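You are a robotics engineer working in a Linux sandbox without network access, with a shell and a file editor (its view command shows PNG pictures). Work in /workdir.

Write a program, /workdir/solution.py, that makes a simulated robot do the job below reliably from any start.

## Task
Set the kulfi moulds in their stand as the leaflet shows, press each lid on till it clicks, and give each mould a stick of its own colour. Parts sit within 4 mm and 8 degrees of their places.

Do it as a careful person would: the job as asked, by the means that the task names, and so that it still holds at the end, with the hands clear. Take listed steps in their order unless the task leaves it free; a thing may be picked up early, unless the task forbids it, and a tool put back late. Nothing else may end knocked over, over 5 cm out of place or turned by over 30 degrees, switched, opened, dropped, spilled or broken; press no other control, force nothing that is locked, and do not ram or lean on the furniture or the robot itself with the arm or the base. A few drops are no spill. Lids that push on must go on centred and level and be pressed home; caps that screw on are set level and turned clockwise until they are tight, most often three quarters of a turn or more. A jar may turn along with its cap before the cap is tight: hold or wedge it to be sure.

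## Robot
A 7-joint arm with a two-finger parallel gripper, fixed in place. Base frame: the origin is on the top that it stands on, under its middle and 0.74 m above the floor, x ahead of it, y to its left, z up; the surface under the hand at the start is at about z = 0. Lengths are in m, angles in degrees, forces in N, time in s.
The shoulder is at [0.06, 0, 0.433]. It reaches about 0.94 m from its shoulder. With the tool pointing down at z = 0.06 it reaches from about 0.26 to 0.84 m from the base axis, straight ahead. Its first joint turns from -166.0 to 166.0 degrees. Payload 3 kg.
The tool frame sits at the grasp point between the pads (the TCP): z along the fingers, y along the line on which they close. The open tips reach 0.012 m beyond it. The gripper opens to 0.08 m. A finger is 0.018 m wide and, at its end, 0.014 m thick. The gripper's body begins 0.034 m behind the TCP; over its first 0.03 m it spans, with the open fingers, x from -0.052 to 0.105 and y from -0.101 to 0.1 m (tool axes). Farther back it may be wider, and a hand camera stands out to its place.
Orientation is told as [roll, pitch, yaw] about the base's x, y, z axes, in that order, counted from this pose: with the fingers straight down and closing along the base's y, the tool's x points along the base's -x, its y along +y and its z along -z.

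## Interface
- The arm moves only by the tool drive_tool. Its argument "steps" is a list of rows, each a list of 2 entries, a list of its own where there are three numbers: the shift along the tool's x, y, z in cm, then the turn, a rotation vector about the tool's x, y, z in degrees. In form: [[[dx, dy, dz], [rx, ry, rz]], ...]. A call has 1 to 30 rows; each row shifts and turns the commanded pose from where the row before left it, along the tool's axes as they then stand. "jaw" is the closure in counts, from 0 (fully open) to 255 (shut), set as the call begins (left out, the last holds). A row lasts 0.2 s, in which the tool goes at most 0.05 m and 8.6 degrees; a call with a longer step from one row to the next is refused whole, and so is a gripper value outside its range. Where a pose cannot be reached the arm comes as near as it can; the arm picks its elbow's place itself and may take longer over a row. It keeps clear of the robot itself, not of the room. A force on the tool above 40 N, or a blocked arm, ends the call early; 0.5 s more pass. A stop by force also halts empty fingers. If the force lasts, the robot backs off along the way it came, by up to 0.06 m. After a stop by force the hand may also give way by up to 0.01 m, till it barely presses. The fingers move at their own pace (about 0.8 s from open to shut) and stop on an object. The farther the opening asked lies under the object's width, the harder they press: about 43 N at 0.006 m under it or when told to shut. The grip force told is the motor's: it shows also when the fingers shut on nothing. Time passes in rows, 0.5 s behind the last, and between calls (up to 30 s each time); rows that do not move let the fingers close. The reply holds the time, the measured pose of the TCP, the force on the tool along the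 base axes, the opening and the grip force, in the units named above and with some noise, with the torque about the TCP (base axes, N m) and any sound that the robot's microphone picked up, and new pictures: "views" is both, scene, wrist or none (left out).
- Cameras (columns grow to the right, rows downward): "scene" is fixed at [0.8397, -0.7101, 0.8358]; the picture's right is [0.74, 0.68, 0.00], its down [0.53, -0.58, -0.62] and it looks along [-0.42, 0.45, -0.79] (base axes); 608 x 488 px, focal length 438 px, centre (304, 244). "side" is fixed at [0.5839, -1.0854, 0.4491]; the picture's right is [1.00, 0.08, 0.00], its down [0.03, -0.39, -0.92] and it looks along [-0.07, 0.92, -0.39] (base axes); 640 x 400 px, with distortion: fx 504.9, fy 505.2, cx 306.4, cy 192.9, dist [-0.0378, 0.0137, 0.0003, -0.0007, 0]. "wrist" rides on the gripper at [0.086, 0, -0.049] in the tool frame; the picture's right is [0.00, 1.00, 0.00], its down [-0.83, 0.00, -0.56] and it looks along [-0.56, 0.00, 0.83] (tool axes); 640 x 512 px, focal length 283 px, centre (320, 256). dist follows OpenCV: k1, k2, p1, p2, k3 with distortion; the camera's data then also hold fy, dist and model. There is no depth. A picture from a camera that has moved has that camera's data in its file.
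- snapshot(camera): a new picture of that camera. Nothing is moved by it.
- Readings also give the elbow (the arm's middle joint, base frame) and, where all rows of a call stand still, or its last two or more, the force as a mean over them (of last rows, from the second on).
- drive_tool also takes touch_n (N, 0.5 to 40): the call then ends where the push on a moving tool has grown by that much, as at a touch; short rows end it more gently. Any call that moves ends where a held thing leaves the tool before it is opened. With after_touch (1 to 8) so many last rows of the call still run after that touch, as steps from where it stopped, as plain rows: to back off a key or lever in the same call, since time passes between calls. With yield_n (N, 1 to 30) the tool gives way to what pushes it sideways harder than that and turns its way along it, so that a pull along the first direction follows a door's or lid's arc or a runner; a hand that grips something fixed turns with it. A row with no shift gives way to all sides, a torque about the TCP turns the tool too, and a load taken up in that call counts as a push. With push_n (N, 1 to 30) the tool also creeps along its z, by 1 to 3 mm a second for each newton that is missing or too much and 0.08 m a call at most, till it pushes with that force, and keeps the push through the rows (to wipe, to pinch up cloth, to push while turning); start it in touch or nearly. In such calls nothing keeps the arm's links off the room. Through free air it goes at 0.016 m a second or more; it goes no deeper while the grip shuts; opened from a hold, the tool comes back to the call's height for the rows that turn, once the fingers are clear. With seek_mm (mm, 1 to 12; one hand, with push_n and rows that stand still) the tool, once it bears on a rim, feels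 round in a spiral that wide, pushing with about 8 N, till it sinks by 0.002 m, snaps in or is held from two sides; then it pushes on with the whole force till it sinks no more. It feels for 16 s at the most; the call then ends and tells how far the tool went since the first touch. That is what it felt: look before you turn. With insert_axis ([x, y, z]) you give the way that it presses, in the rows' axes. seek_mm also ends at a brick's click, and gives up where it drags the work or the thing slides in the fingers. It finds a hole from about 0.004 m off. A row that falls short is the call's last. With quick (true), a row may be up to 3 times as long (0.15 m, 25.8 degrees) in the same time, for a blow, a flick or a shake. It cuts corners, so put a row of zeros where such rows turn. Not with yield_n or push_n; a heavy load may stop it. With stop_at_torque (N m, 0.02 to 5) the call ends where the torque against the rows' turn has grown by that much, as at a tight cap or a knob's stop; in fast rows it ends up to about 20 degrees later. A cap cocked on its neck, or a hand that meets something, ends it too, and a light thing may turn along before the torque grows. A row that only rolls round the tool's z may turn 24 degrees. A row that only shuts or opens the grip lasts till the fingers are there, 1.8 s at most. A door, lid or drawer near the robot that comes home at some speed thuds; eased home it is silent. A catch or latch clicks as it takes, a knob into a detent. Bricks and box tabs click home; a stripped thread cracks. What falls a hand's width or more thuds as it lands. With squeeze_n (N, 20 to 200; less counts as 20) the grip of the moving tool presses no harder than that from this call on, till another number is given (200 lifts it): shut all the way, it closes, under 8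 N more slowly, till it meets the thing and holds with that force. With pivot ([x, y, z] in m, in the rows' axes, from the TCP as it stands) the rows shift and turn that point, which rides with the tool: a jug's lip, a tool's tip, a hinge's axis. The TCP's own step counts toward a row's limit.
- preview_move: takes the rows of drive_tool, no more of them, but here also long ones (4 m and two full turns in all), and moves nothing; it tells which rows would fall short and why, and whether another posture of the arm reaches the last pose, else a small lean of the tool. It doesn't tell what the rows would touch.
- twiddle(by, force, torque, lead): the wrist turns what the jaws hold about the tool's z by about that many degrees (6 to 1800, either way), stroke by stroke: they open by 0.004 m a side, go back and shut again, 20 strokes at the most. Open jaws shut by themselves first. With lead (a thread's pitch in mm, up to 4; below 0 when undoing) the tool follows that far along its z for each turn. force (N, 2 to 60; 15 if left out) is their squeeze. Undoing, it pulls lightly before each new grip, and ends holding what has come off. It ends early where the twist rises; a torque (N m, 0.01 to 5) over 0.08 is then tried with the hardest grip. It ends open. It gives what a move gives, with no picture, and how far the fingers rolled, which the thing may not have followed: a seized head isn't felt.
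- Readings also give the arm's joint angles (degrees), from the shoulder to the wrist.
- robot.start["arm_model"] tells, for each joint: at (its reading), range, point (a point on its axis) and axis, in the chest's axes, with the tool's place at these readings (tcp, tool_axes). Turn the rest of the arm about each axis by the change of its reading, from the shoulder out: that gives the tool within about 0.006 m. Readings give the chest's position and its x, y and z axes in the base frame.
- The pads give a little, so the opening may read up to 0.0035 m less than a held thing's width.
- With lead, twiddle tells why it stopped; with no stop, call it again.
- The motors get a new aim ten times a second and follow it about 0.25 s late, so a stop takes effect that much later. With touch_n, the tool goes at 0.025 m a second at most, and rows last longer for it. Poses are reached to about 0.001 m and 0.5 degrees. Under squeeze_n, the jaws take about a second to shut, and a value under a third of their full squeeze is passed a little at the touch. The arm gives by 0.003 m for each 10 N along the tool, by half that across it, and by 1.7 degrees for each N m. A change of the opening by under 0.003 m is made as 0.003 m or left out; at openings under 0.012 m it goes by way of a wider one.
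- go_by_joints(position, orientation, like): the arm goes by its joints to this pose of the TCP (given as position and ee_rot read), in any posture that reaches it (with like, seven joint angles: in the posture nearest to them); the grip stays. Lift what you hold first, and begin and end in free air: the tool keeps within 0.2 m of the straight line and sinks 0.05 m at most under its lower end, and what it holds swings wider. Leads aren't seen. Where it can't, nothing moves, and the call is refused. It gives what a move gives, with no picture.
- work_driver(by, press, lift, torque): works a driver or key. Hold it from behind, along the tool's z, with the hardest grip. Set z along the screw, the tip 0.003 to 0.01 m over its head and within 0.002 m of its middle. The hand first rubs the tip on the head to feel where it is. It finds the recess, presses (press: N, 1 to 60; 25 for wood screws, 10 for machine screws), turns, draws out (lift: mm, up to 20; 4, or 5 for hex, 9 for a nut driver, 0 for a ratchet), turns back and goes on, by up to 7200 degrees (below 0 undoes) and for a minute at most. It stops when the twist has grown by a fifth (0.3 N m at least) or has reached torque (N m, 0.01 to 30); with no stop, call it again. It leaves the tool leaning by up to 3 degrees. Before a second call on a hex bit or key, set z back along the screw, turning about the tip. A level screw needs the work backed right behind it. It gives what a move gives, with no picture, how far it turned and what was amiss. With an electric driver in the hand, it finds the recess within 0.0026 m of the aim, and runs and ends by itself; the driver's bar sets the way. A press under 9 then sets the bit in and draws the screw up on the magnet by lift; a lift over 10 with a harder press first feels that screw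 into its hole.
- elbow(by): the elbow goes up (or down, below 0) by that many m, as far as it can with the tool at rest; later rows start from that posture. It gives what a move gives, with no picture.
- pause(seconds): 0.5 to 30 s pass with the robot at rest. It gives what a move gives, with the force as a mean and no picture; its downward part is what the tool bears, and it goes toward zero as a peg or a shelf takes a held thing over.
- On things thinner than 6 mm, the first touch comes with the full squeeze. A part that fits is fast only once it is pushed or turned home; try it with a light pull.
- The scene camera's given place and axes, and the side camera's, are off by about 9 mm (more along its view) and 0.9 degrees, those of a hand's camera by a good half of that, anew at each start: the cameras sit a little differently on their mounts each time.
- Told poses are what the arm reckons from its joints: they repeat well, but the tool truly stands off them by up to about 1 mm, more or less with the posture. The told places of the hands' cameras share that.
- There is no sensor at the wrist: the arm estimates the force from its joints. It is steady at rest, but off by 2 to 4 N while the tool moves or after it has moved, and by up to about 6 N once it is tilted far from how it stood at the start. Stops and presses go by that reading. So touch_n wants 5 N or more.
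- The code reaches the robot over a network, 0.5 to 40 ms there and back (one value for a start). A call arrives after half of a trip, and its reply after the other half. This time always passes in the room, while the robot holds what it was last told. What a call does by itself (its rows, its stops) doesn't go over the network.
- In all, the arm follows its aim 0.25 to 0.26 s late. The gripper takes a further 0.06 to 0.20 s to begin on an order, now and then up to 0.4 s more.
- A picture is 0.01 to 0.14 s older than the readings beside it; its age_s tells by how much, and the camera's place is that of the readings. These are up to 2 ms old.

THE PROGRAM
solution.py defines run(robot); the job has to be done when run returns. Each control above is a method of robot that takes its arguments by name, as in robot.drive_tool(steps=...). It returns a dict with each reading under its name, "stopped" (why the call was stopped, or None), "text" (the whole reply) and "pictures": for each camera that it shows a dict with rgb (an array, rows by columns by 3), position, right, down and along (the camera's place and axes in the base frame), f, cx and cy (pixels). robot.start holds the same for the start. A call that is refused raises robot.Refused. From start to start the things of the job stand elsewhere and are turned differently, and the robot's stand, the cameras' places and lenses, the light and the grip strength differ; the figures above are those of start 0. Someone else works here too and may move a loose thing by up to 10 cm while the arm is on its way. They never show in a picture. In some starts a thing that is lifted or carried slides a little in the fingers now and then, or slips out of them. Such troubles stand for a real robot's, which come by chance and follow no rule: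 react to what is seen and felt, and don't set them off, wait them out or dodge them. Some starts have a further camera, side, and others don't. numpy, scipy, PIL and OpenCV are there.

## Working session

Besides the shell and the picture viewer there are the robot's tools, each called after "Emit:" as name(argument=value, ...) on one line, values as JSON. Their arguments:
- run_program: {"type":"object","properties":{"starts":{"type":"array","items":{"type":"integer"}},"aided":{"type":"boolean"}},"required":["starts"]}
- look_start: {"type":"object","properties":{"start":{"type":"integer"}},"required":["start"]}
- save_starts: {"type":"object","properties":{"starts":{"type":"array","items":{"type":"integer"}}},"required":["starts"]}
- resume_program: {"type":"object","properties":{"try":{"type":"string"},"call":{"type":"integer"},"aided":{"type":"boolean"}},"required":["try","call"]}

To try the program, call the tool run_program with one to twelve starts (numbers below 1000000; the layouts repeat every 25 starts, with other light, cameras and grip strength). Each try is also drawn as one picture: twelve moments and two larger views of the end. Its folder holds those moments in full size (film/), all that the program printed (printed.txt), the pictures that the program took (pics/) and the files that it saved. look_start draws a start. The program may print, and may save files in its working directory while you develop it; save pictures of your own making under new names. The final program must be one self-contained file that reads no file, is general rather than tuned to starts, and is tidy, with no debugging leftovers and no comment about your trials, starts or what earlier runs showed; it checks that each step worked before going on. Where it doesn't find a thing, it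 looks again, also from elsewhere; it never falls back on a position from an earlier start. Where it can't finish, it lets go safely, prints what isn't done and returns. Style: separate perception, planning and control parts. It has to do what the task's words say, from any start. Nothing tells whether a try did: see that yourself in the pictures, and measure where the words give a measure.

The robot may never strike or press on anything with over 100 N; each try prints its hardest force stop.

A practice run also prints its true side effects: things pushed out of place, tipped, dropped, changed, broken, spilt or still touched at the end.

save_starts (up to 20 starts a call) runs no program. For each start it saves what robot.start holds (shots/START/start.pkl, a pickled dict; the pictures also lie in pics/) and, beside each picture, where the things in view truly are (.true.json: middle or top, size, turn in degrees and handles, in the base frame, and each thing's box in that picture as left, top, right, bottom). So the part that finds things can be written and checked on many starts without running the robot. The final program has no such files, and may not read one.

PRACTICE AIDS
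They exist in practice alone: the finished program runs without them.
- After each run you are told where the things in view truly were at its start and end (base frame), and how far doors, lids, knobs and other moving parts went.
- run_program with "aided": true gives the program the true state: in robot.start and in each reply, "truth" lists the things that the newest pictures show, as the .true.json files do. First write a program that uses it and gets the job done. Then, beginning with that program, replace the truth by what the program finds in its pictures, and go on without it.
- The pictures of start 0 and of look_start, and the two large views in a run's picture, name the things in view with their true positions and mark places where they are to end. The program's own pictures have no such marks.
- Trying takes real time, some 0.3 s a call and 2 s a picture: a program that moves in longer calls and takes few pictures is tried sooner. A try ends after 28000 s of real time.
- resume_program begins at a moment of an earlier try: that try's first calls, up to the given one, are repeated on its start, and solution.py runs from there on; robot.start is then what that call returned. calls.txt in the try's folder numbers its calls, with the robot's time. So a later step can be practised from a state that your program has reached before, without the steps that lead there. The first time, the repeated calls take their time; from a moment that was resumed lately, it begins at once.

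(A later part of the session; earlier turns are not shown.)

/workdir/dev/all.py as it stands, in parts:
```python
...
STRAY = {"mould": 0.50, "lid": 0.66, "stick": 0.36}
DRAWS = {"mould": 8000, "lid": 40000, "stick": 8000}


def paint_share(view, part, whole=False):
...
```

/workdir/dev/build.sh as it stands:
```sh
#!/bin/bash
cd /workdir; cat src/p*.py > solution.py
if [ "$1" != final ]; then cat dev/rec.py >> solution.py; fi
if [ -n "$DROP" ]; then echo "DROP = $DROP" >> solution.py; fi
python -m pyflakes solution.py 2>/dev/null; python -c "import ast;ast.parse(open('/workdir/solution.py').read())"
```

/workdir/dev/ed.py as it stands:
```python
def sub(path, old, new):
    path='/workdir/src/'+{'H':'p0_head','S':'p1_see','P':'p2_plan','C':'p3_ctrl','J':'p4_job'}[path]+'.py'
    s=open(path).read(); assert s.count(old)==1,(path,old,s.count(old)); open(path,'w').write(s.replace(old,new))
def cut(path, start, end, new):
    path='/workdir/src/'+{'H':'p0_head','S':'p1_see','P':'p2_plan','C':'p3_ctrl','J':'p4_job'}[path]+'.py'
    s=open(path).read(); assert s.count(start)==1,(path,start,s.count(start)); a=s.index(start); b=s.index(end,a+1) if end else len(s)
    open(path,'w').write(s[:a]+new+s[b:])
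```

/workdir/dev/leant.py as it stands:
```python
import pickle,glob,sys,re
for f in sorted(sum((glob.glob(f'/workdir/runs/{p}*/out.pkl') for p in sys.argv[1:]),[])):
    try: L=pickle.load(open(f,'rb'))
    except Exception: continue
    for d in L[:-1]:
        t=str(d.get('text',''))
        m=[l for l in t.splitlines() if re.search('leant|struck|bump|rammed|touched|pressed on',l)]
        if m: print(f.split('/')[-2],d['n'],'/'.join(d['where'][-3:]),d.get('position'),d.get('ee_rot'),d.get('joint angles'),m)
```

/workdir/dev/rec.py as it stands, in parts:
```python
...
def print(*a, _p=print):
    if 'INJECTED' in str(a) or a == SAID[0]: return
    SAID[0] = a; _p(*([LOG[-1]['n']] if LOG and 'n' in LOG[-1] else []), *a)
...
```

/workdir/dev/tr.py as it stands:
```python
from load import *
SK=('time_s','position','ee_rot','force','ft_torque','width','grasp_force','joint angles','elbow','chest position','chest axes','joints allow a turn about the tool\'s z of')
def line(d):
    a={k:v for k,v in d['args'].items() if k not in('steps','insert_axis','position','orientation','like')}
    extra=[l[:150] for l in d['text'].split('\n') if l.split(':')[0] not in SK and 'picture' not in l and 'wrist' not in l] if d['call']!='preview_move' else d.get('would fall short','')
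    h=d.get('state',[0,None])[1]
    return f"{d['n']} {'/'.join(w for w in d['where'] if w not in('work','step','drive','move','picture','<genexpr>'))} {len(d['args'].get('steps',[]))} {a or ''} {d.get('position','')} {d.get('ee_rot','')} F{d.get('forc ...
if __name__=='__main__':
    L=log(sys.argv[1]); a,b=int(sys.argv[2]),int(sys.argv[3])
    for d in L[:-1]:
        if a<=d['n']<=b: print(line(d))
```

```bash
cd /workdir; cat > dev/lint.py <<'E'
import symtable,builtins,ast,re
s=open('/workdir/solution.py').read(); top=symtable.symtable(s,'s','exec')
G={x.get_name() for x in top.get_symbols() if x.is_assigned() or x.is_imported() or x.is_namespace()}
used=set()
def free_below(t):
    out=set()
    for c in t.get_children(): out|={x.get_name() for x in c.get_symbols() if x.is_free()}|free_below(c)
    return out
def walk(t):
    for x in t.get_symbols():
        n=x.get_name()
        if x.is_global() and x.is_referenced():
            used.add(n)
            if n not in G and not hasattr(builtins,n): print('undefined',n,t.get_name())
        if t.get_type()=='function' and x.is_local() and not x.is_referenced() and n not in free_below(t) and n not in('_','self','.0'): print('unused',n,'in',t.get_name())
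        if t.get_type()=='function' and x.is_local() and n in G: print('shadows',n,'in',t.get_name())
    for c in t.get_children(): walk(c)
walk(top); print('unused globals',G-used-{'run'})
E
python3 dev/lint.py; sed -n 483p src/p1_see.py
```

```text
unused part in grips_tried
unused spacing in hull_points
unused angles in ring_points
shadows run in support
shadows run in nearest_edges
unused count in rectangle
unused bearing in flanks
shadows bearing in flanks
unused heights in flanks
shadows bearing in end_rim
shadows bearing in mould_outline
shadows bearing in lid_outline
shadows bearing in painted_points
shadows depth in painted_points
unused floor in hulls
unused bench in locate
unused points in painted
unused colour in painted
unused alike in find_stray
unused blur in find_stray
unused poses in rated
unused blur in rated
unused kind in tray_slots
unused loose in find_held
unused model in find_leaflet
unused face in paper_tint
unused hue in read_leaflet
shadows x in held_at
shadows y in held_at
unused low in plan_slide
unused outward in rate_grasp
shadows bearing in rate_grasp
shadows bearing in plan_grasps
unused rest in carry_way
shadows bearing in plan_rests
shadows x in plan_rests
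shadows y in plan_rests
unused kind in genexpr
unused row in genexpr
unused outward in plan_views
unused leans in plan_views
unused solids in plan_sights
shadows x in survey_parts
shadows y in survey_parts
shadows depth in pick
unused globals set()
    for blur, shift, tip in ((3.5, 0.004, 0.1), (3.0, 0.003, 0.07), (2.0, 0.002, 0.05), (1.5, 0.001, 0.03), (1.5, 0, 0)):
```

```bash
cd /workdir/dev; python3 - <<'E'
from ed import *
sub('S','''    for blur, shift, tip in ((3.5, 0.004, 0.1), (3.0, 0.003, 0.07), (2.0, 0.002, 0.05), (1.5, 0.001, 0.03), (1.5, 0, 0)):''','''    for blur, shift, tip in GENERATIONS:''')
sub('S','''DRAWS = {"mould": 8000, "lid": 40000, "stick": 8000}
''','''DRAWS = {"mould": 8000, "lid": 40000, "stick": 8000}
GENERATIONS = ((3.5, 0.004, 0.1), (3.0, 0.003, 0.07), (2.0, 0.002, 0.05), (1.5, 0.001, 0.03), (1.5, 0.0, 0.0))
''')
E
cd ..; dev/build.sh; cp -r src bak/src_030
```

```text
(no output)
```

Emit:
run_program(starts=[811,813,814,815,816,817,818,819,821,822,823,824])

```text
start 811: the program ran to its end; ended at 817 s after 501 calls; force stops 0; side effects: none; picture: runs/030_start811/film.png
truly, at the start (base frame, m): kulfi stand middle [0.526, 0.219, 0.024], turned -126.0 degrees; yellow kulfi mould middle [0.714, 0.39, 0.046], turned -132.0 degrees; yellow kulfi stick middle [0.707, 0.29, 0.06], turned -132.0 degrees; green kulfi mould middle [0.662, 0.333, 0.046], turned -132.0 degrees; green kulfi stick middle [0.813, 0.406, 0.06], turned -132.0 degrees; pink kulfi mould middle [0.767, 0.448, 0.046], turned -132.0 degrees; pink kulfi stick middle [0.759, 0.349, 0.06], turned -132.0 degrees; pink kulfi mould middle [0.34, 0.021, 0.046], turned -120.0 degrees; pink kulfi stick middle [0.354, -0.077, 0.06], turned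 -120.0 degrees; green kulfi mould middle [0.302, -0.046, 0.046], turned -120.0 degrees; green kulfi stick middle [0.433, 0.058, 0.06], turned -120.0 degrees; yellow kulfi mould middle [0.379, 0.089, 0.046], turned -120.0 degrees; yellow kulfi stick middle [0.394, -0.01, 0.06], turned -120.0 degrees; mould lid middle [0.715, 0.495, 0.016], turned -132.0 degrees; mould lid middle [0.663, 0.437, 0.016], turned -132.0 degrees; mould lid middle [0.61, 0.38, 0.016], turned -132.0 degrees
truly, at the end (base frame, m): kulfi stand middle [0.527, 0.219, 0.024], turned -126.0 degrees; yellow kulfi mould middle [0.459, 0.184, 0.046], turned -127.0 degrees; yellow kulfi stick middle [0.46, 0.184, 0.082], turned -131.0 degrees; green kulfi mould middle [0.555, 0.199, 0.046], turned -129.0 degrees; green kulfi stick middle [0.499, 0.239, 0.082], turned -130.0 degrees; pink kulfi mould middle [0.539, 0.294, 0.046], turned -154.0 degrees; pink kulfi stick middle [0.539, 0.294, 0.082], turned -138.0 degrees; pink kulfi mould middle [0.515, 0.144, 0.046], turned -97.0 degrees; pink kulfi stick middle [0.516, 0.144, 0.082], turned -119.0 degrees; green kulfi mould middle [0.499, 0.239, 0.046], turned -118.0 degrees; green kulfi stick middle [0.555, 0.199, 0.082], turned -116.0 degrees; yellow kulfi mould middle [0.595, 0.254, 0.046], turned -100.0 degrees; yellow kulfi stick middle [0.595, 0.254, 0.082], turned -121.0 degrees; mould lid middle [0.499, 0.239, 0.082], turned 34.0 degrees; mould lid middle [0.555, 0.199, 0.082], turned -156.0 degrees; mould lid middle [0.595, 0.254, 0.082], turned -131.0 degrees
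501 Done.
cpu 69

start 813: the program ran to its end; ended at 894 s after 532 calls; force stops 0; side effects: none; picture: runs/030_start813/film.png
truly, at the start (base frame, m): kulfi stand middle [0.508, -0.233, 0.024], turned -50.0 degrees; yellow kulfi mould middle [0.306, -0.053, 0.046], turned -45.0 degrees; yellow kulfi stick middle [0.405, -0.064, 0.06], turned -45.0 degrees; green kulfi mould middle [0.361, -0.108, 0.046], turned -45.0 degrees; green kulfi stick middle [0.295, 0.046, 0.06], turned -45.0 degrees; pink kulfi mould middle [0.251, 0.002, 0.046], turned -45.0 degrees; pink kulfi stick middle [0.349, -0.009, 0.06], turned -45.0 degrees; pink kulfi mould middle [0.696, -0.447, 0.046], turned -59.0 degrees; pink kulfi stick middle [0.789, -0.482, 0.06], turned -59.0 degrees; green kulfi mould middle [0.737, -0.513, 0.046], turned -59.0 degrees; green kulfi stick middle [0.709, -0.348, 0.06], turned -59.0 degrees; yellow kulfi mould middle [0.656, -0.38, 0.046], turned -59.0 degrees; yellow kulfi stick middle [0.749, -0.415, 0.06], turned -59.0 degrees; mould lid middle [0.201, -0.047, 0.016], turned -45.0 degrees; mould lid middle [0.256, -0.102, 0.016], turned -45.0 degrees; mould lid middle [0.312, -0.157, 0.016], turned -45.0 degrees
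truly, at the end (base frame, m): kulfi stand middle [0.508, -0.233, 0.024], turned -50.0 degrees; yellow kulfi mould middle [0.526, -0.307, 0.046], turned -50.0 degrees; yellow kulfi stick middle [0.491, -0.16, 0.082], turned -44.0 degrees; green kulfi mould middle [0.535, -0.212, 0.046], turned -70.0 degrees; green kulfi stick middle [0.484, -0.256, 0.082], turned -46.0 degrees; pink kulfi mould middle [0.439, -0.203, 0.046], turned -163.0 degrees; pink kulfi stick middle [0.579, -0.263, 0.082], turned -50.0 degrees; pink kulfi mould middle [0.579, -0.263, 0.046], turned -70.0 degrees; pink kulfi stick middle [0.439, -0.204, 0.082], turned 16.0 degrees; green kulfi mould middle [0.483, -0.256, 0.046], turned 79.0 degrees; green kulfi stick middle [0.535, -0.212, 0.082], turned -53.0 degrees; yellow kulfi mould middle [0.49, -0.16, 0.046], turned -56.0 degrees; yellow kulfi stick middle [0.527, -0.307, 0.082], turned -59.0 degrees; mould lid middle [0.526, -0.307, 0.082], turned -60.0 degrees; mould lid middle [0.439, -0.203, 0.082], turned -49.0 degrees; mould lid middle [0.535, -0.212, 0.082], turned -68.0 degrees
264 Looking again: the white lid is no longer where it was
532 Done.
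cpu 80

start 814: the program ran to its end; ended at 893 s after 533 calls; force stops 0; side effects: none; picture: runs/030_start814/film.png
truly, at the start (base frame, m): kulfi stand middle [0.53, 0.138, 0.024], turned -5.0 degrees; yellow kulfi mould middle [0.256, 0.172, 0.046], turned -4.0 degrees; yellow kulfi stick middle [0.338, 0.229, 0.06], turned -4.0 degrees; green kulfi mould middle [0.333, 0.167, 0.046], turned -4.0 degrees; green kulfi stick middle [0.182, 0.24, 0.06], turned -4.0 degrees; pink kulfi mould middle [0.178, 0.178, 0.046], turned -4.0 degrees; pink kulfi stick middle [0.26, 0.233, 0.06], turned -4.0 degrees; pink kulfi mould middle [0.812, 0.183, 0.046], turned -8.0 degrees; pink kulfi stick middle [0.898, 0.233, 0.06], turned -8.0 degrees; green kulfi mould middle [0.889, 0.173, 0.046], turned -8.0 degrees; green kulfi stick middle [0.743, 0.255, 0.06], turned -8.0 degrees; yellow kulfi mould middle [0.735, 0.194, 0.046], turned -8.0 degrees; yellow kulfi stick middle [0.82, 0.245, 0.06], turned -8.0 degrees; mould lid middle [0.173, 0.108, 0.016], turned -4.0 degrees; mould lid middle [0.251, 0.103, 0.016], turned -4.0 degrees; mould lid middle [0.329, 0.097, 0.016], turned -4.0 degrees
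truly, at the end (base frame, m): kulfi stand middle [0.53, 0.138, 0.024], turned -5.0 degrees; yellow kulfi mould middle [0.594, 0.098, 0.046], turned -126.0 degrees; yellow kulfi stick middle [0.466, 0.178, 0.082], turned -1.0 degrees; green kulfi mould middle [0.534, 0.172, 0.046], turned -25.0 degrees; green kulfi stick middle [0.528, 0.105, 0.082], turned -4.0 degrees; pink kulfi mould middle [0.46, 0.11, 0.046], turned 45.0 degrees; pink kulfi stick middle [0.602, 0.166, 0.082], turned -8.0 degrees; pink kulfi mould middle [0.601, 0.166, 0.046], turned -34.0 degrees; pink kulfi stick middle [0.459, 0.111, 0.082], turned 102.0 degrees; green kulfi mould middle [0.527, 0.105, 0.046], turned 13.0 degrees; green kulfi stick middle [0.534, 0.172, 0.082], turned -5.0 degrees; yellow kulfi mould middle [0.466, 0.178, 0.046], turned -11.0 degrees; yellow kulfi stick middle [0.595, 0.099, 0.082], turned -15.0 degrees; mould lid middle [0.594, 0.098, 0.082], turned 20.0 degrees; mould lid middle [0.46, 0.11, 0.082], turned -7.0 degrees; mould lid middle [0.601, 0.166, 0.082], turned -28.0 degrees
211 Looking again: the white lid is no longer where it was
533 Done.
cpu 83

start 815: the program ran to its end; ended at 799 s after 507 calls; force stops 0; side effects: none; picture: runs/030_start815/film.png
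truly, at the start (base frame, m): kulfi stand middle [0.517, -0.219, 0.024], turned -180.0 degrees; yellow kulfi mould middle [0.774, -0.242, 0.046], turned -174.0 degrees; yellow kulfi stick middle [0.703, -0.312, 0.06], turned -174.0 degrees; green kulfi mould middle [0.696, -0.25, 0.046], turned -174.0 degrees; green kulfi stick middle [0.858, -0.296, 0.06], turned -174.0 degrees; pink kulfi mould middle [0.851, -0.234, 0.046], turned -174.0 degrees; pink kulfi stick middle [0.78, -0.303, 0.06], turned -174.0 degrees; pink kulfi mould middle [0.244, -0.225, 0.046], turned 171.0 degrees; pink kulfi stick middle [0.157, -0.272, 0.06], turned 171.0 degrees; green kulfi mould middle [0.167, -0.212, 0.046], turned 171.0 degrees; green kulfi stick middle [0.311, -0.299, 0.06], turned 171.0 degrees; yellow kulfi mould middle [0.321, -0.237, 0.046], turned 171.0 degrees; yellow kulfi stick middle [0.234, -0.286, 0.06], turned 171.0 degrees; mould lid middle [0.844, -0.164, 0.016], turned -174.0 degrees; mould lid middle [0.766, -0.173, 0.016], turned -174.0 degrees; mould lid middle [0.689, -0.181, 0.016], turned -174.0 degrees
truly, at the end (base frame, m): kulfi stand middle [0.517, -0.219, 0.024], turned -180.0 degrees; yellow kulfi mould middle [0.45, -0.185, 0.046], turned -169.0 degrees; yellow kulfi stick middle [0.45, -0.185, 0.082], turned -171.0 degrees; green kulfi mould middle [0.518, -0.253, 0.046], turned -171.0 degrees; green kulfi stick middle [0.517, -0.186, 0.082], turned -176.0 degrees; pink kulfi mould middle [0.586, -0.185, 0.046], turned 163.0 degrees; pink kulfi stick middle [0.587, -0.186, 0.082], turned -169.0 degrees; pink kulfi mould middle [0.45, -0.253, 0.046], turned -156.0 degrees; pink kulfi stick middle [0.45, -0.254, 0.082], turned 170.0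 degrees; green kulfi mould middle [0.517, -0.186, 0.046], turned -178.0 degrees; green kulfi stick middle [0.519, -0.253, 0.082], turned 170.0 degrees; yellow kulfi mould middle [0.586, -0.253, 0.046], turned 168.0 degrees; yellow kulfi stick middle [0.586, -0.253, 0.082], turned 175.0 degrees; mould lid middle [0.517, -0.186, 0.082], turned -94.0 degrees; mould lid middle [0.45, -0.253, 0.082], turned 152.0 degrees; mould lid middle [0.586, -0.253, 0.082], turned -173.0 degrees
507 Done.
cpu 64

start 816: the program ran to its end; ended at 804 s after 489 calls; force stops 0; side effects: none; picture: runs/030_start816/film.png
truly, at the start (base frame, m): kulfi stand middle [0.522, 0.141, 0.024], turned 3.0 degrees; yellow kulfi mould middle [0.253, 0.178, 0.046], turned -10.0 degrees; yellow kulfi stick middle [0.341, 0.227, 0.06], turned -10.0 degrees; green kulfi mould middle [0.33, 0.165, 0.046], turned -10.0 degrees; green kulfi stick middle [0.187, 0.253, 0.06], turned -10.0 degrees; pink kulfi mould middle [0.176, 0.192, 0.046], turned -10.0 degrees; pink kulfi stick middle [0.263, 0.239, 0.06], turned -10.0 degrees; pink kulfi mould middle [0.775, 0.17, 0.046], turned -3.0 degrees; pink kulfi stick middle [0.856, 0.227, 0.06], turned -3.0 degrees; green kulfi mould middle [0.853, 0.166, 0.046], turned -3.0 degrees; green kulfi stick middle [0.701, 0.237, 0.06], turned -3.0 degrees; yellow kulfi mould middle [0.697, 0.175, 0.046], turned -3.0 degrees; yellow kulfi stick middle [0.779, 0.232, 0.06], turned -3.0 degrees; mould lid middle [0.165, 0.123, 0.016], turned -10.0 degrees; mould lid middle [0.241, 0.109, 0.016], turned -10.0 degrees; mould lid middle [0.318, 0.096, 0.016], turned -10.0 degrees
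truly, at the end (base frame, m): kulfi stand middle [0.522, 0.141, 0.024], turned 3.0 degrees; yellow kulfi mould middle [0.592, 0.112, 0.046], turned -121.0 degrees; yellow kulfi stick middle [0.453, 0.172, 0.082], turned -7.0 degrees; green kulfi mould middle [0.52, 0.176, 0.046], turned -31.0 degrees; green kulfi stick middle [0.525, 0.108, 0.082], turned -10.0 degrees; pink kulfi mould middle [0.456, 0.104, 0.046], turned -32.0 degrees; pink kulfi stick middle [0.589, 0.18, 0.082], turned -9.0 degrees; pink kulfi mould middle [0.589, 0.18, 0.046], turned -17.0 degrees; pink kulfi stick middle [0.457, 0.105, 0.082], turned -27.0 degrees; green kulfi mould middle [0.525, 0.107, 0.046], turned 18.0 degrees; green kulfi stick middle [0.52, 0.176, 0.082], turned -4.0 degrees; yellow kulfi mould middle [0.453, 0.172, 0.046], turned -6.0 degrees; yellow kulfi stick middle [0.592, 0.112, 0.082], turned -2.0 degrees; mould lid middle [0.592, 0.112, 0.082], turned 31.0 degrees; mould lid middle [0.525, 0.107, 0.082], turned -8.0 degrees; mould lid middle [0.589, 0.18, 0.082], turned -11.0 degrees
489 Done.
cpu 67

start 817: the program ran to its end; ended at 871 s after 538 calls; force stops 0; side effects: none; picture: runs/030_start817/film.png
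truly, at the start (base frame, m): kulfi stand middle [0.434, 0.173, 0.024], turned -137.0 degrees; yellow kulfi mould middle [0.672, 0.327, 0.046], turned -132.0 degrees; yellow kulfi stick middle [0.666, 0.227, 0.06], turned -132.0 degrees; green kulfi mould middle [0.62, 0.269, 0.046], turned -132.0 degrees; green kulfi stick middle [0.77, 0.344, 0.06], turned -132.0 degrees; pink kulfi mould middle [0.724, 0.385, 0.046], turned -132.0 degrees; pink kulfi stick middle [0.717, 0.287, 0.06], turned -132.0 degrees; pink kulfi mould middle [0.283, -0.043, 0.046], turned -127.0 degrees; pink kulfi stick middle [0.284, -0.142, 0.06], turned -127.0 degrees; green kulfi mould middle [0.236, -0.105, 0.046], turned -127.0 degrees; green kulfi stick middle [0.38, -0.018, 0.06], turned -127.0 degrees; yellow kulfi mould middle [0.33, 0.02, 0.046], turned -127.0 degrees; yellow kulfi stick middle [0.333, -0.08, 0.06], turned -127.0 degrees; mould lid middle [0.671, 0.432, 0.016], turned -132.0 degrees; mould lid middle [0.62, 0.374, 0.016], turned -132.0 degrees; mould lid middle [0.568, 0.315, 0.016], turned -132.0 degrees
truly, at the end (base frame, m): kulfi stand middle [0.434, 0.173, 0.024], turned -137.0 degrees; yellow kulfi mould middle [0.508, 0.194, 0.046], turned -106.0 degrees; yellow kulfi stick middle [0.509, 0.194, 0.082], turned -128.0 degrees; green kulfi mould middle [0.458, 0.147, 0.046], turned -130.0 degrees; green kulfi stick middle [0.412, 0.198, 0.082], turned -127.0 degrees; pink kulfi mould middle [0.408, 0.102, 0.046], turned -139.0 degrees; pink kulfi stick middle [0.409, 0.102, 0.082], turned -128.0 degrees; pink kulfi mould middle [0.461, 0.245, 0.046], turned -114.0 degrees; pink kulfi stick middle [0.462, 0.245, 0.082], turned -125.0 degrees; green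 kulfi mould middle [0.412, 0.198, 0.046], turned -127.0 degrees; green kulfi stick middle [0.458, 0.147, 0.082], turned -123.0 degrees; yellow kulfi mould middle [0.362, 0.152, 0.046], turned -124.0 degrees; yellow kulfi stick middle [0.362, 0.152, 0.082], turned -126.0 degrees; mould lid middle [0.408, 0.102, 0.082], turned -141.0 degrees; mould lid middle [0.458, 0.147, 0.082], turned -101.0 degrees; mould lid middle [0.508, 0.194, 0.082], turned -130.0 degrees
214 Looking again: the white lid is no longer where it was
491 Looking again: a move fell short: out of reach
538 Done.
cpu 79

start 818: the program ran to its end; ended at 933 s after 555 calls; force stops 0; side effects: none; picture: runs/030_start818/film.png
truly, at the start (base frame, m): kulfi stand middle [0.518, 0.236, 0.024], turned -137.0 degrees; yellow kulfi mould middle [0.724, 0.4, 0.046], turned -132.0 degrees; yellow kulfi stick middle [0.718, 0.3, 0.06], turned -132.0 degrees; green kulfi mould middle [0.672, 0.342, 0.046], turned -132.0 degrees; green kulfi stick middle [0.822, 0.416, 0.06], turned -132.0 degrees; pink kulfi mould middle [0.776, 0.458, 0.046], turned -132.0 degrees; pink kulfi stick middle [0.769, 0.359, 0.06], turned -132.0 degrees; pink kulfi mould middle [0.336, 0.016, 0.046], turned -137.0 degrees; pink kulfi stick middle [0.32, -0.082, 0.06], turned -137.0 degrees; green kulfi mould middle [0.279, -0.037, 0.046], turned -137.0 degrees; green kulfi stick middle [0.435, 0.024, 0.06], turned -137.0 degrees; yellow kulfi mould middle [0.393, 0.069, 0.046], turned -137.0 degrees; yellow kulfi stick middle [0.378, -0.029, 0.06], turned -137.0 degrees; mould lid middle [0.723, 0.505, 0.016], turned -132.0 degrees; mould lid middle [0.671, 0.446, 0.016], turned -132.0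 degrees; mould lid middle [0.619, 0.388, 0.016], turned -132.0 degrees
truly, at the end (base frame, m): kulfi stand middle [0.518, 0.236, 0.024], turned -137.0 degrees; yellow kulfi mould middle [0.445, 0.213, 0.046], turned -132.0 degrees; yellow kulfi stick middle [0.445, 0.213, 0.082], turned -126.0 degrees; green kulfi mould middle [0.542, 0.211, 0.046], turned -127.0 degrees; green kulfi stick middle [0.494, 0.261, 0.082], turned 41.0 degrees; pink kulfi mould middle [0.544, 0.308, 0.046], turned 8.0 degrees; pink kulfi stick middle [0.545, 0.308, 0.082], turned -136.0 degrees; pink kulfi mould middle [0.493, 0.164, 0.046], turned -109.0 degrees; pink kulfi stick middle [0.493, 0.164, 0.082], turned -138.0 degrees; green kulfi mould middle [0.495, 0.26, 0.046], turned -97.0 degrees; green kulfi stick middle [0.542, 0.211, 0.082], turned -142.0 degrees; yellow kulfi mould middle [0.592, 0.258, 0.046], turned -143.0 degrees; yellow kulfi stick middle [0.592, 0.258, 0.082], turned -136.0 degrees; mould lid middle [0.495, 0.26, 0.082], turned 0.0 degrees; mould lid middle [0.493, 0.164, 0.082], turned -164.0 degrees; mould lid middle [0.592, 0.258, 0.082], turned -140.0 degrees
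44 Looking again: a move fell short: stopped in row 3: the held thing left the tool; the commanded pose is now the measured one
251 Looking again: the white lid is no longer where it was
555 Done.
cpu 82

start 819: the program ran to its end; ended at 885 s after 528 calls; force stops 0; side effects: none; picture: runs/030_start819/film.png
truly, at the start (base frame, m): kulfi stand middle [0.523, 0.165, 0.024], turned -9.0 degrees; yellow kulfi mould middle [0.252, 0.183, 0.046], turned -1.0 degrees; yellow kulfi stick middle [0.33, 0.245, 0.06], turned -1.0 degrees; green kulfi mould middle [0.33, 0.183, 0.046], turned -1.0 degrees; green kulfi stick middle [0.175, 0.246, 0.06], turned -1.0 degrees; pink kulfi mould middle [0.174, 0.184, 0.046], turned -1.0 degrees; pink kulfi stick middle [0.252, 0.244, 0.06], turned -1.0 degrees; pink kulfi mould middle [0.798, 0.175, 0.046], turned 9.0 degrees; pink kulfi stick middle [0.866, 0.247, 0.06], turned 9.0 degrees; green kulfi mould middle [0.875, 0.187, 0.046], turned 9.0 degrees; green kulfi stick middle [0.712, 0.225, 0.06], turned 9.0 degrees; yellow kulfi mould middle [0.721, 0.164, 0.046], turned 9.0 degrees; yellow kulfi stick middle [0.789, 0.237, 0.06], turned 9.0 degrees; mould lid middle [0.173, 0.114, 0.016], turned -1.0 degrees; mould lid middle [0.251, 0.113, 0.016], turned -1.0 degrees; mould lid middle [0.329, 0.113, 0.016], turned -1.0 degrees
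truly, at the end (base frame, m): kulfi stand middle [0.524, 0.165, 0.024], turned -9.0 degrees; yellow kulfi mould middle [0.586, 0.121, 0.046], turned -52.0 degrees; yellow kulfi stick middle [0.463, 0.21, 0.082], turned -6.0 degrees; green kulfi mould middle [0.53, 0.198, 0.046], turned -32.0 degrees; green kulfi stick middle [0.519, 0.133, 0.082], turned 1.0 degrees; pink kulfi mould middle [0.452, 0.142, 0.046], turned -49.0 degrees; pink kulfi stick middle [0.597, 0.189, 0.082], turned -4.0 degrees; pink kulfi mould middle [0.597, 0.188, 0.046], turned 45.0 degrees; pink kulfi stick middle [0.452, 0.142, 0.082], turned 32.0 degrees; green kulfi mould middle [0.519, 0.132, 0.046], turned 21.0 degrees; green kulfi stick middle [0.53, 0.199, 0.082], turned 13.0 degrees; yellow kulfi mould middle [0.463, 0.21, 0.046], turned 11.0 degrees; yellow kulfi stick middle [0.586, 0.121, 0.082], turned 13.0 degrees; mould lid middle [0.586, 0.121, 0.082], turned 27.0 degrees; mould lid middle [0.452, 0.142, 0.082], turned -1.0 degrees; mould lid middle [0.53, 0.198, 0.082], turned -41.0 degrees
292 Looking again: the white lid is no longer where it was
528 Done.
cpu 83

start 821: the program ran to its end; ended at 852 s after 508 calls; force stops 0; side effects: none; picture: runs/030_start821/film.png
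truly, at the start (base frame, m): kulfi stand middle [0.524, 0.168, 0.024], turned 4.0 degrees; yellow kulfi mould middle [0.268, 0.203, 0.046], turned 1.0 degrees; yellow kulfi stick middle [0.345, 0.267, 0.06], turned 1.0 degrees; green kulfi mould middle [0.346, 0.205, 0.046], turned 1.0 degrees; green kulfi stick middle [0.189, 0.263, 0.06], turned 1.0 degrees; pink kulfi mould middle [0.19, 0.201, 0.046], turned 1.0 degrees; pink kulfi stick middle [0.267, 0.264, 0.06], turned 1.0 degrees; pink kulfi mould middle [0.808, 0.17, 0.046], turned -3.0 degrees; pink kulfi stick middle [0.889, 0.228, 0.06], turned -3.0 degrees; green kulfi mould middle [0.886, 0.167, 0.046], turned -3.0 degrees; green kulfi stick middle [0.733, 0.236, 0.06], turned -3.0 degrees; yellow kulfi mould middle [0.73, 0.174, 0.046], turned -3.0 degrees; yellow kulfi stick middle [0.811, 0.233, 0.06], turned -3.0 degrees; mould lid middle [0.192, 0.131, 0.016], turned 1.0 degrees; mould lid middle [0.27, 0.133, 0.016], turned 1.0 degrees; mould lid middle [0.348, 0.135, 0.016], turned 1.0 degrees
truly, at the end (base frame, m): kulfi stand middle [0.524, 0.168, 0.024], turned 4.0 degrees; yellow kulfi mould middle [0.595, 0.14, 0.046], turned 1.0 degrees; yellow kulfi stick middle [0.455, 0.198, 0.082], turned 4.0 degrees; green kulfi mould middle [0.522, 0.202, 0.046], turned -1.0 degrees; green kulfi stick middle [0.527, 0.135, 0.082], turned 5.0 degrees; pink kulfi mould middle [0.459, 0.13, 0.046], turned -7.0 degrees; pink kulfi stick middle [0.591, 0.207, 0.082], turned -1.0 degrees; pink kulfi mould middle [0.59, 0.207, 0.046], turned -19.0 degrees; pink kulfi stick middle [0.459, 0.13, 0.082], turned 172.0 degrees; green kulfi mould middle [0.527, 0.134, 0.046], turned 36.0 degrees;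 green kulfi stick middle [0.523, 0.202, 0.082], turned -2.0 degrees; yellow kulfi mould middle [0.455, 0.198, 0.046], turned -1.0 degrees; yellow kulfi stick middle [0.595, 0.14, 0.082], turned -7.0 degrees; mould lid middle [0.595, 0.14, 0.082], turned 40.0 degrees; mould lid middle [0.459, 0.13, 0.082], turned -21.0 degrees; mould lid middle [0.522, 0.202, 0.082], turned -6.0 degrees
208 Looking again: the white lid is no longer where it was
508 Done.
cpu 82

start 822: the program ran to its end; ended at 1051 s after 606 calls; force stops 0; side effects: none; picture: runs/030_start822/film.png
truly, at the start (base frame, m): kulfi stand middle [0.534, 0.2, 0.024], turned 3.0 degrees; yellow kulfi mould middle [0.262, 0.172, 0.046], turned -10.0 degrees; yellow kulfi stick middle [0.35, 0.221, 0.06], turned -10.0 degrees; green kulfi mould middle [0.339, 0.159, 0.046], turned -10.0 degrees; green kulfi stick middle [0.196, 0.247, 0.06], turned -10.0 degrees; pink kulfi mould middle [0.185, 0.185, 0.046], turned -10.0 degrees; pink kulfi stick middle [0.272, 0.233, 0.06], turned -10.0 degrees; pink kulfi mould middle [0.792, 0.174, 0.046], turned 9.0 degrees; pink kulfi stick middle [0.859, 0.247, 0.06], turned 9.0 degrees; green kulfi mould middle [0.869, 0.186, 0.046], turned 9.0 degrees; green kulfi stick middle [0.705, 0.224, 0.06], turned 9.0 degrees; yellow kulfi mould middle [0.714, 0.162, 0.046], turned 9.0 degrees; yellow kulfi stick middle [0.782, 0.236, 0.06], turned 9.0 degrees; mould lid middle [0.174, 0.116, 0.016], turned -10.0 degrees; mould lid middle [0.251, 0.103, 0.016], turned -10.0 degrees; mould lid middle [0.327, 0.09, 0.016], turned -10.0 degrees
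truly, at the end (base frame, m): kulfi stand middle [0.534, 0.2, 0.024], turned 3.0 degrees; yellow kulfi mould middle [0.604, 0.169, 0.046], turned -114.0 degrees; yellow kulfi stick middle [0.465, 0.23, 0.082], turned -15.0 degrees; green kulfi mould middle [0.533, 0.235, 0.046], turned -22.0 degrees; green kulfi stick middle [0.538, 0.167, 0.082], turned -12.0 degrees; pink kulfi mould middle [0.469, 0.162, 0.046], turned -3.0 degrees; pink kulfi stick middle [0.601, 0.239, 0.082], turned -11.0 degrees; pink kulfi mould middle [0.6, 0.238, 0.046], turned -39.0 degrees; pink kulfi stick middle [0.469, 0.163, 0.082], turned -6.0 degrees; green kulfi mould middle [0.537, 0.166, 0.046], turned 16.0 degrees; green kulfi stick middle [0.533, 0.235, 0.082], turned 6.0 degrees; yellow kulfi mould middle [0.465, 0.23, 0.046], turned 5.0 degrees; yellow kulfi stick middle [0.604, 0.17, 0.082], turned 9.0 degrees; mould lid middle [0.604, 0.169, 0.082], turned 29.0 degrees; mould lid middle [0.469, 0.162, 0.082], turned -16.0 degrees; mould lid middle [0.6, 0.238, 0.082], turned -13.0 degrees
90 Looking again: a move fell short: stopped in row 3: the held thing left the tool; the commanded pose is now the measured one
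425 Looking again: a move fell short: stopped in row 4: the held thing left the tool; the commanded pose is now the measured one
606 Done.
cpu 97

start 823: the program ran to its end; ended at 1143 s after 656 calls; force stops 0; side effects: none; picture: runs/030_start823/film.png
truly, at the start (base frame, m): kulfi stand middle [0.52, -0.197, 0.024], turned -177.0 degrees; yellow kulfi mould middle [0.784, -0.239, 0.046], turned -172.0 degrees; yellow kulfi stick middle [0.715, -0.311, 0.06], turned -172.0 degrees; green kulfi mould middle [0.707, -0.25, 0.046], turned -172.0 degrees; green kulfi stick middle [0.87, -0.289, 0.06], turned -172.0 degrees; pink kulfi mould middle [0.861, -0.227, 0.046], turned -172.0 degrees; pink kulfi stick middle [0.793, -0.299, 0.06], turned -172.0 degrees; pink kulfi mould middle [0.245, -0.222, 0.046], turned 179.0 degrees; pink kulfi stick middle [0.166, -0.282, 0.06], turned 179.0 degrees; green kulfi mould middle [0.167, -0.221, 0.046], turned 179.0 degrees; green kulfi stick middle [0.323, -0.285, 0.06], turned 179.0 degrees; yellow kulfi mould middle [0.323, -0.222, 0.046], turned 179.0 degrees; yellow kulfi stick middle [0.245, -0.284, 0.06], turned 179.0 degrees; mould lid middle [0.851, -0.158, 0.016], turned -172.0 degrees; mould lid middle [0.774, -0.169, 0.016], turned -172.0 degrees; mould lid middle [0.696, -0.181, 0.016], turned -172.0 degrees
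truly, at the end (base frame, m): kulfi stand middle [0.52, -0.197, 0.024], turned -177.0 degrees; yellow kulfi mould middle [0.452, -0.166, 0.046], turned 163.0 degrees; yellow kulfi stick middle [0.452, -0.167, 0.082], turned -168.0 degrees; green kulfi mould middle [0.523, -0.231, 0.046], turned -164.0 degrees; green kulfi stick middle [0.52, -0.163, 0.082], turned -162.0 degrees; pink kulfi mould middle [0.586, -0.16, 0.046], turned -76.0 degrees; pink kulfi stick middle [0.587, -0.16, 0.082], turned -174.0 degrees; pink kulfi mould middle [0.455, -0.235, 0.046], turned -152.0 degrees; pink kulfi stick middle [0.456, -0.235, 0.082], turned 175.0 degrees; green kulfi mould middle [0.519, -0.163, 0.046], turned -176.0 degrees; green kulfi stick middle [0.522, -0.231, 0.082], turned 179.0 degrees; yellow kulfi mould middle [0.591, -0.227, 0.046], turned -154.0 degrees; yellow kulfi stick middle [0.591, -0.226, 0.082], turned -168.0 degrees; mould lid middle [0.519, -0.163, 0.082], turned -167.0 degrees; mould lid middle [0.455, -0.235, 0.082], turned -151.0 degrees; mould lid middle [0.591, -0.227, 0.082], turned -169.0 degrees
117 Looking again: a move fell short: stopped in row 3: the held thing left the tool; the commanded pose is now the measured one
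408 Looking again: the white lid is no longer where it was
499 Looking again: a move fell short: stopped in row 4: the held thing left the tool; the commanded pose is now the measured one
656 Done.
cpu 110

start 824: the program ran to its end; ended at 806 s after 491 calls; force stops 0; side effects: none; picture: runs/030_start824/film.png
truly, at the start (base frame, m): kulfi stand middle [0.517, 0.179, 0.024], turned -2.0 degrees; yellow kulfi mould middle [0.257, 0.187, 0.046], turned -4.0 degrees; yellow kulfi stick middle [0.339, 0.244, 0.06], turned -4.0 degrees; green kulfi mould middle [0.335, 0.182, 0.046], turned -4.0 degrees; green kulfi stick middle [0.184, 0.254, 0.06], turned -4.0 degrees; pink kulfi mould middle [0.18, 0.192, 0.046], turned -4.0 degrees; pink kulfi stick middle [0.261, 0.247, 0.06], turned -4.0 degrees; pink kulfi mould middle [0.802, 0.175, 0.046], turned -4.0 degrees; pink kulfi stick middle [0.884, 0.231, 0.06], turned -4.0 degrees; green kulfi mould middle [0.879, 0.17, 0.046], turned -4.0 degrees; green kulfi stick middle [0.728, 0.242, 0.06], turned -4.0 degrees; yellow kulfi mould middle [0.724, 0.18, 0.046], turned -4.0 degrees; yellow kulfi stick middle [0.806, 0.237, 0.06], turned -4.0 degrees; mould lid middle [0.175, 0.122, 0.016], turned -4.0 degrees; mould lid middle [0.253, 0.117, 0.016], turned -4.0 degrees; mould lid middle [0.331, 0.112, 0.016], turned -4.0 degrees
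truly, at the end (base frame, m): kulfi stand middle [0.517, 0.179, 0.024], turned -2.0 degrees; yellow kulfi mould middle [0.585, 0.143, 0.046], turned -1.0 degrees; yellow kulfi stick middle [0.452, 0.216, 0.082], turned -7.0 degrees; green kulfi mould middle [0.519, 0.213, 0.046], turned -22.0 degrees; green kulfi stick middle [0.517, 0.145, 0.082], turned 1.0 degrees; pink kulfi mould middle [0.448, 0.148, 0.046], turned 58.0 degrees; pink kulfi stick middle [0.586, 0.211, 0.082], turned -3.0 degrees; pink kulfi mould middle [0.586, 0.211, 0.046], turned -27.0 degrees; pink kulfi stick middle [0.448, 0.148, 0.082], turned 150.0 degrees; green kulfi mould middle [0.517, 0.145, 0.046], turned 23.0 degrees; green kulfi stick middle [0.52, 0.213, 0.082], turned 0.0 degrees; yellow kulfi mould middle [0.451, 0.216, 0.046], turned -1.0 degrees; yellow kulfi stick middle [0.585, 0.143, 0.082], turned -8.0 degrees; mould lid middle [0.585, 0.143, 0.082], turned 35.0 degrees; mould lid middle [0.448, 0.148, 0.082], turned -4.0 degrees; mould lid middle [0.586, 0.211, 0.082], turned -28.0 degrees
491 Done.
cpu 66
```

```bash
cd /workdir/dev; python3 leant.py 030 | cut -c1-200; python3 - <<'E'
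import pickle,glob,collections,re
C=collections.Counter()
for f in sorted(glob.glob('/workdir/runs/0[23][09]_start8*/out.pkl')):
    L=pickle.load(open(f,'rb')); n=0
    for d in L[:-1]:
        for l in str(d.get('text','')).splitlines():
            k=re.sub(r'[-\d.]+','#',l)
            if not re.match(r'(time_s|position|ee_rot|force|ft_torque|width|grasp_force|joint angles|elbow|chest|joints allow|mean force)',l): C[k[:110]]+=1
            n+=l.startswith('heard') and ('snap' in l or 'click' in l)
    print(f.split('/')[-2][-3:],n,end='; ')
print()
for k,v in C.most_common(): print(v,k)
E
python3 tr.py 030_start817 484 500 | cut -c1-210
```

```text
800 6; 801 6; 802 6; 803 6; 804 6; 805 6; 806 6; 807 6; 808 6; 809 6; 810 6; 811 6; 813 6; 814 6; 815 6; 816 6; 817 6; 818 6; 819 6; 821 6; 822 6; 823 6; 824 6; 
939 every row is in reach
454 hardest press of base, trunk or arm so far: # N
454 stops so far: #
415 stopped in row #: the force on the tool changed by as much as was asked; the commanded pose now lies on the ro
138 heard: snap
12 stopped in row #: the held thing left the tool; the commanded pose is now the measured one
8 would fall short: row #, #, # (row #: the arm would meet the robot's body; short by # m and # degrees; another
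4 the forearm leant on something, up to # N
3 out of reach, approached as far as the arm can: row # (row #: joint # at its end (# is at the shoulder); short
2 heard: thud
2 stopped in row #: the arm was blocked (forearm on something outside); the commanded pose is now the measured o
2 would fall short: row #, # (row #: the arm would meet the robot's body; short by # m and # degrees; another po
484 pick/look 1 {'views': 'wrist'} [0.3536, -0.1833, 0.2497] [-0.2, 3.9, -2.0] F[0.1, -1.6, 1.0] w0.024 ['mean force: [0.08, -1.63, 1.11]']
485 pick 5 {'touch_n': 8} [0.2851, -0.1427, 0.1464] [0.0, 4.0, -2.0] F[-0.1, -1.1, 0.4] w0.024 
486 pick/look 1 {'views': 'wrist'} [0.2851, -0.1428, 0.1463] [0.1, 4.0, -2.0] F[-0.2, -1.1, 0.4] w0.024 ['mean force: [-0.11, -1.07, 0.48]']
487 pick 1 {'touch_n': 8} [0.2851, -0.1417, 0.1462] [0.1, 4.0, -2.0] F[0.1, 0.5, 1.0] w0.024 
488 pick/close_on/descend 13 {'touch_n': 6} [0.2847, -0.1416, 0.1008] [0.1, 4.0, -1.9] F[1.1, -0.1, 2.6] w0.024 
489 pick/close_on/set_jaws 1 {'jaw': 255, 'squeeze_n': 30} [0.2847, -0.1416, 0.1008] [0.1, 4.0, -1.9] F[0.9, -0.1, 3.2] w0.0124 ['mean force: [0.97, -0.09, 2.87]']
490 pick 4  [0.2844, -0.1408, 0.1465] [0.1, 4.0, -2.0] F[2.1, -1.2, 0.1] w0.0124  H[  0.9   0.  -11.2]/-4.0
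491 pick 4  [0.2936, -0.1475, 0.1602] [0.1, 4.0, -2.0] F[2.7, 0.8, -2.9] w0.0124 ['out of reach, approached as far as the arm can: row 1 (row 1: joint 4 at its end (1 is at the shoulder); short by 0.015 m and 0
492 <module>/reorient/rise 4  [0.3404, -0.1763, 0.2501] [-0.1, 4.1, -2.0] F[1.0, -0.7, -0.6] w0.0124  H[  0.9   0.  -11.2]/-4.0
493 reorient/inspect_stand/look_at/rise 3  [0.3401, -0.1757, 0.3203] [-0.2, 4.1, -2.0] F[-0.8, 1.1, -1.7] w0.0124  H[  0.9   0.  -11.2]/-4.0
494 reorient/inspect_stand/look_at/can_drive 1    F w  H[  0.9   0.  -11.2]/-4.0
495 reorient/inspect_stand/look_at 12  [0.4738, 0.1709, 0.4422] [-0.2, 4.2, -5.2] F[-0.9, -1.9, -1.6] w0.0124  H[  0.9   0.  -11.2]/-4.0
496 reorient/inspect_stand/look_at/look 1 {'views': 'wrist'} [0.4737, 0.1704, 0.4421] [-0.2, 4.1, -5.2] F[-0.8, -1.3, -0.8] w0.0124 ['mean force: [-0.77, -1.26, -0.83]'] H[  0.9   0.  -11.2]/-4.0
497 place/carry_over/can_drive 2    F w  H[  0.9   0.  -11.2]/-4.0
498 place/carry_over 6  [0.4688, 0.2451, 0.2481] [-0.3, 4.1, 1.3] F[1.5, 1.4, -1.0] w0.0124  H[  0.9   0.  -11.2]/-4.0
499 place/take_aim/look 1 {'views': 'wrist'} [0.4688, 0.2453, 0.2485] [-0.3, 4.1, 1.4] F[1.8, 0.7, -1.0] w0.0124 ['mean force: [1.81, 0.63, -0.92]'] H[  0.9   0.  -11.2]/-4.0
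500 place 3 {'touch_n': 8} [0.4626, 0.2447, 0.1935] [-0.3, 4.1, 1.4] F[1.3, -0.3, -0.1] w0.0124  H[  1.1   0.4 -11.1]/-4.2
```

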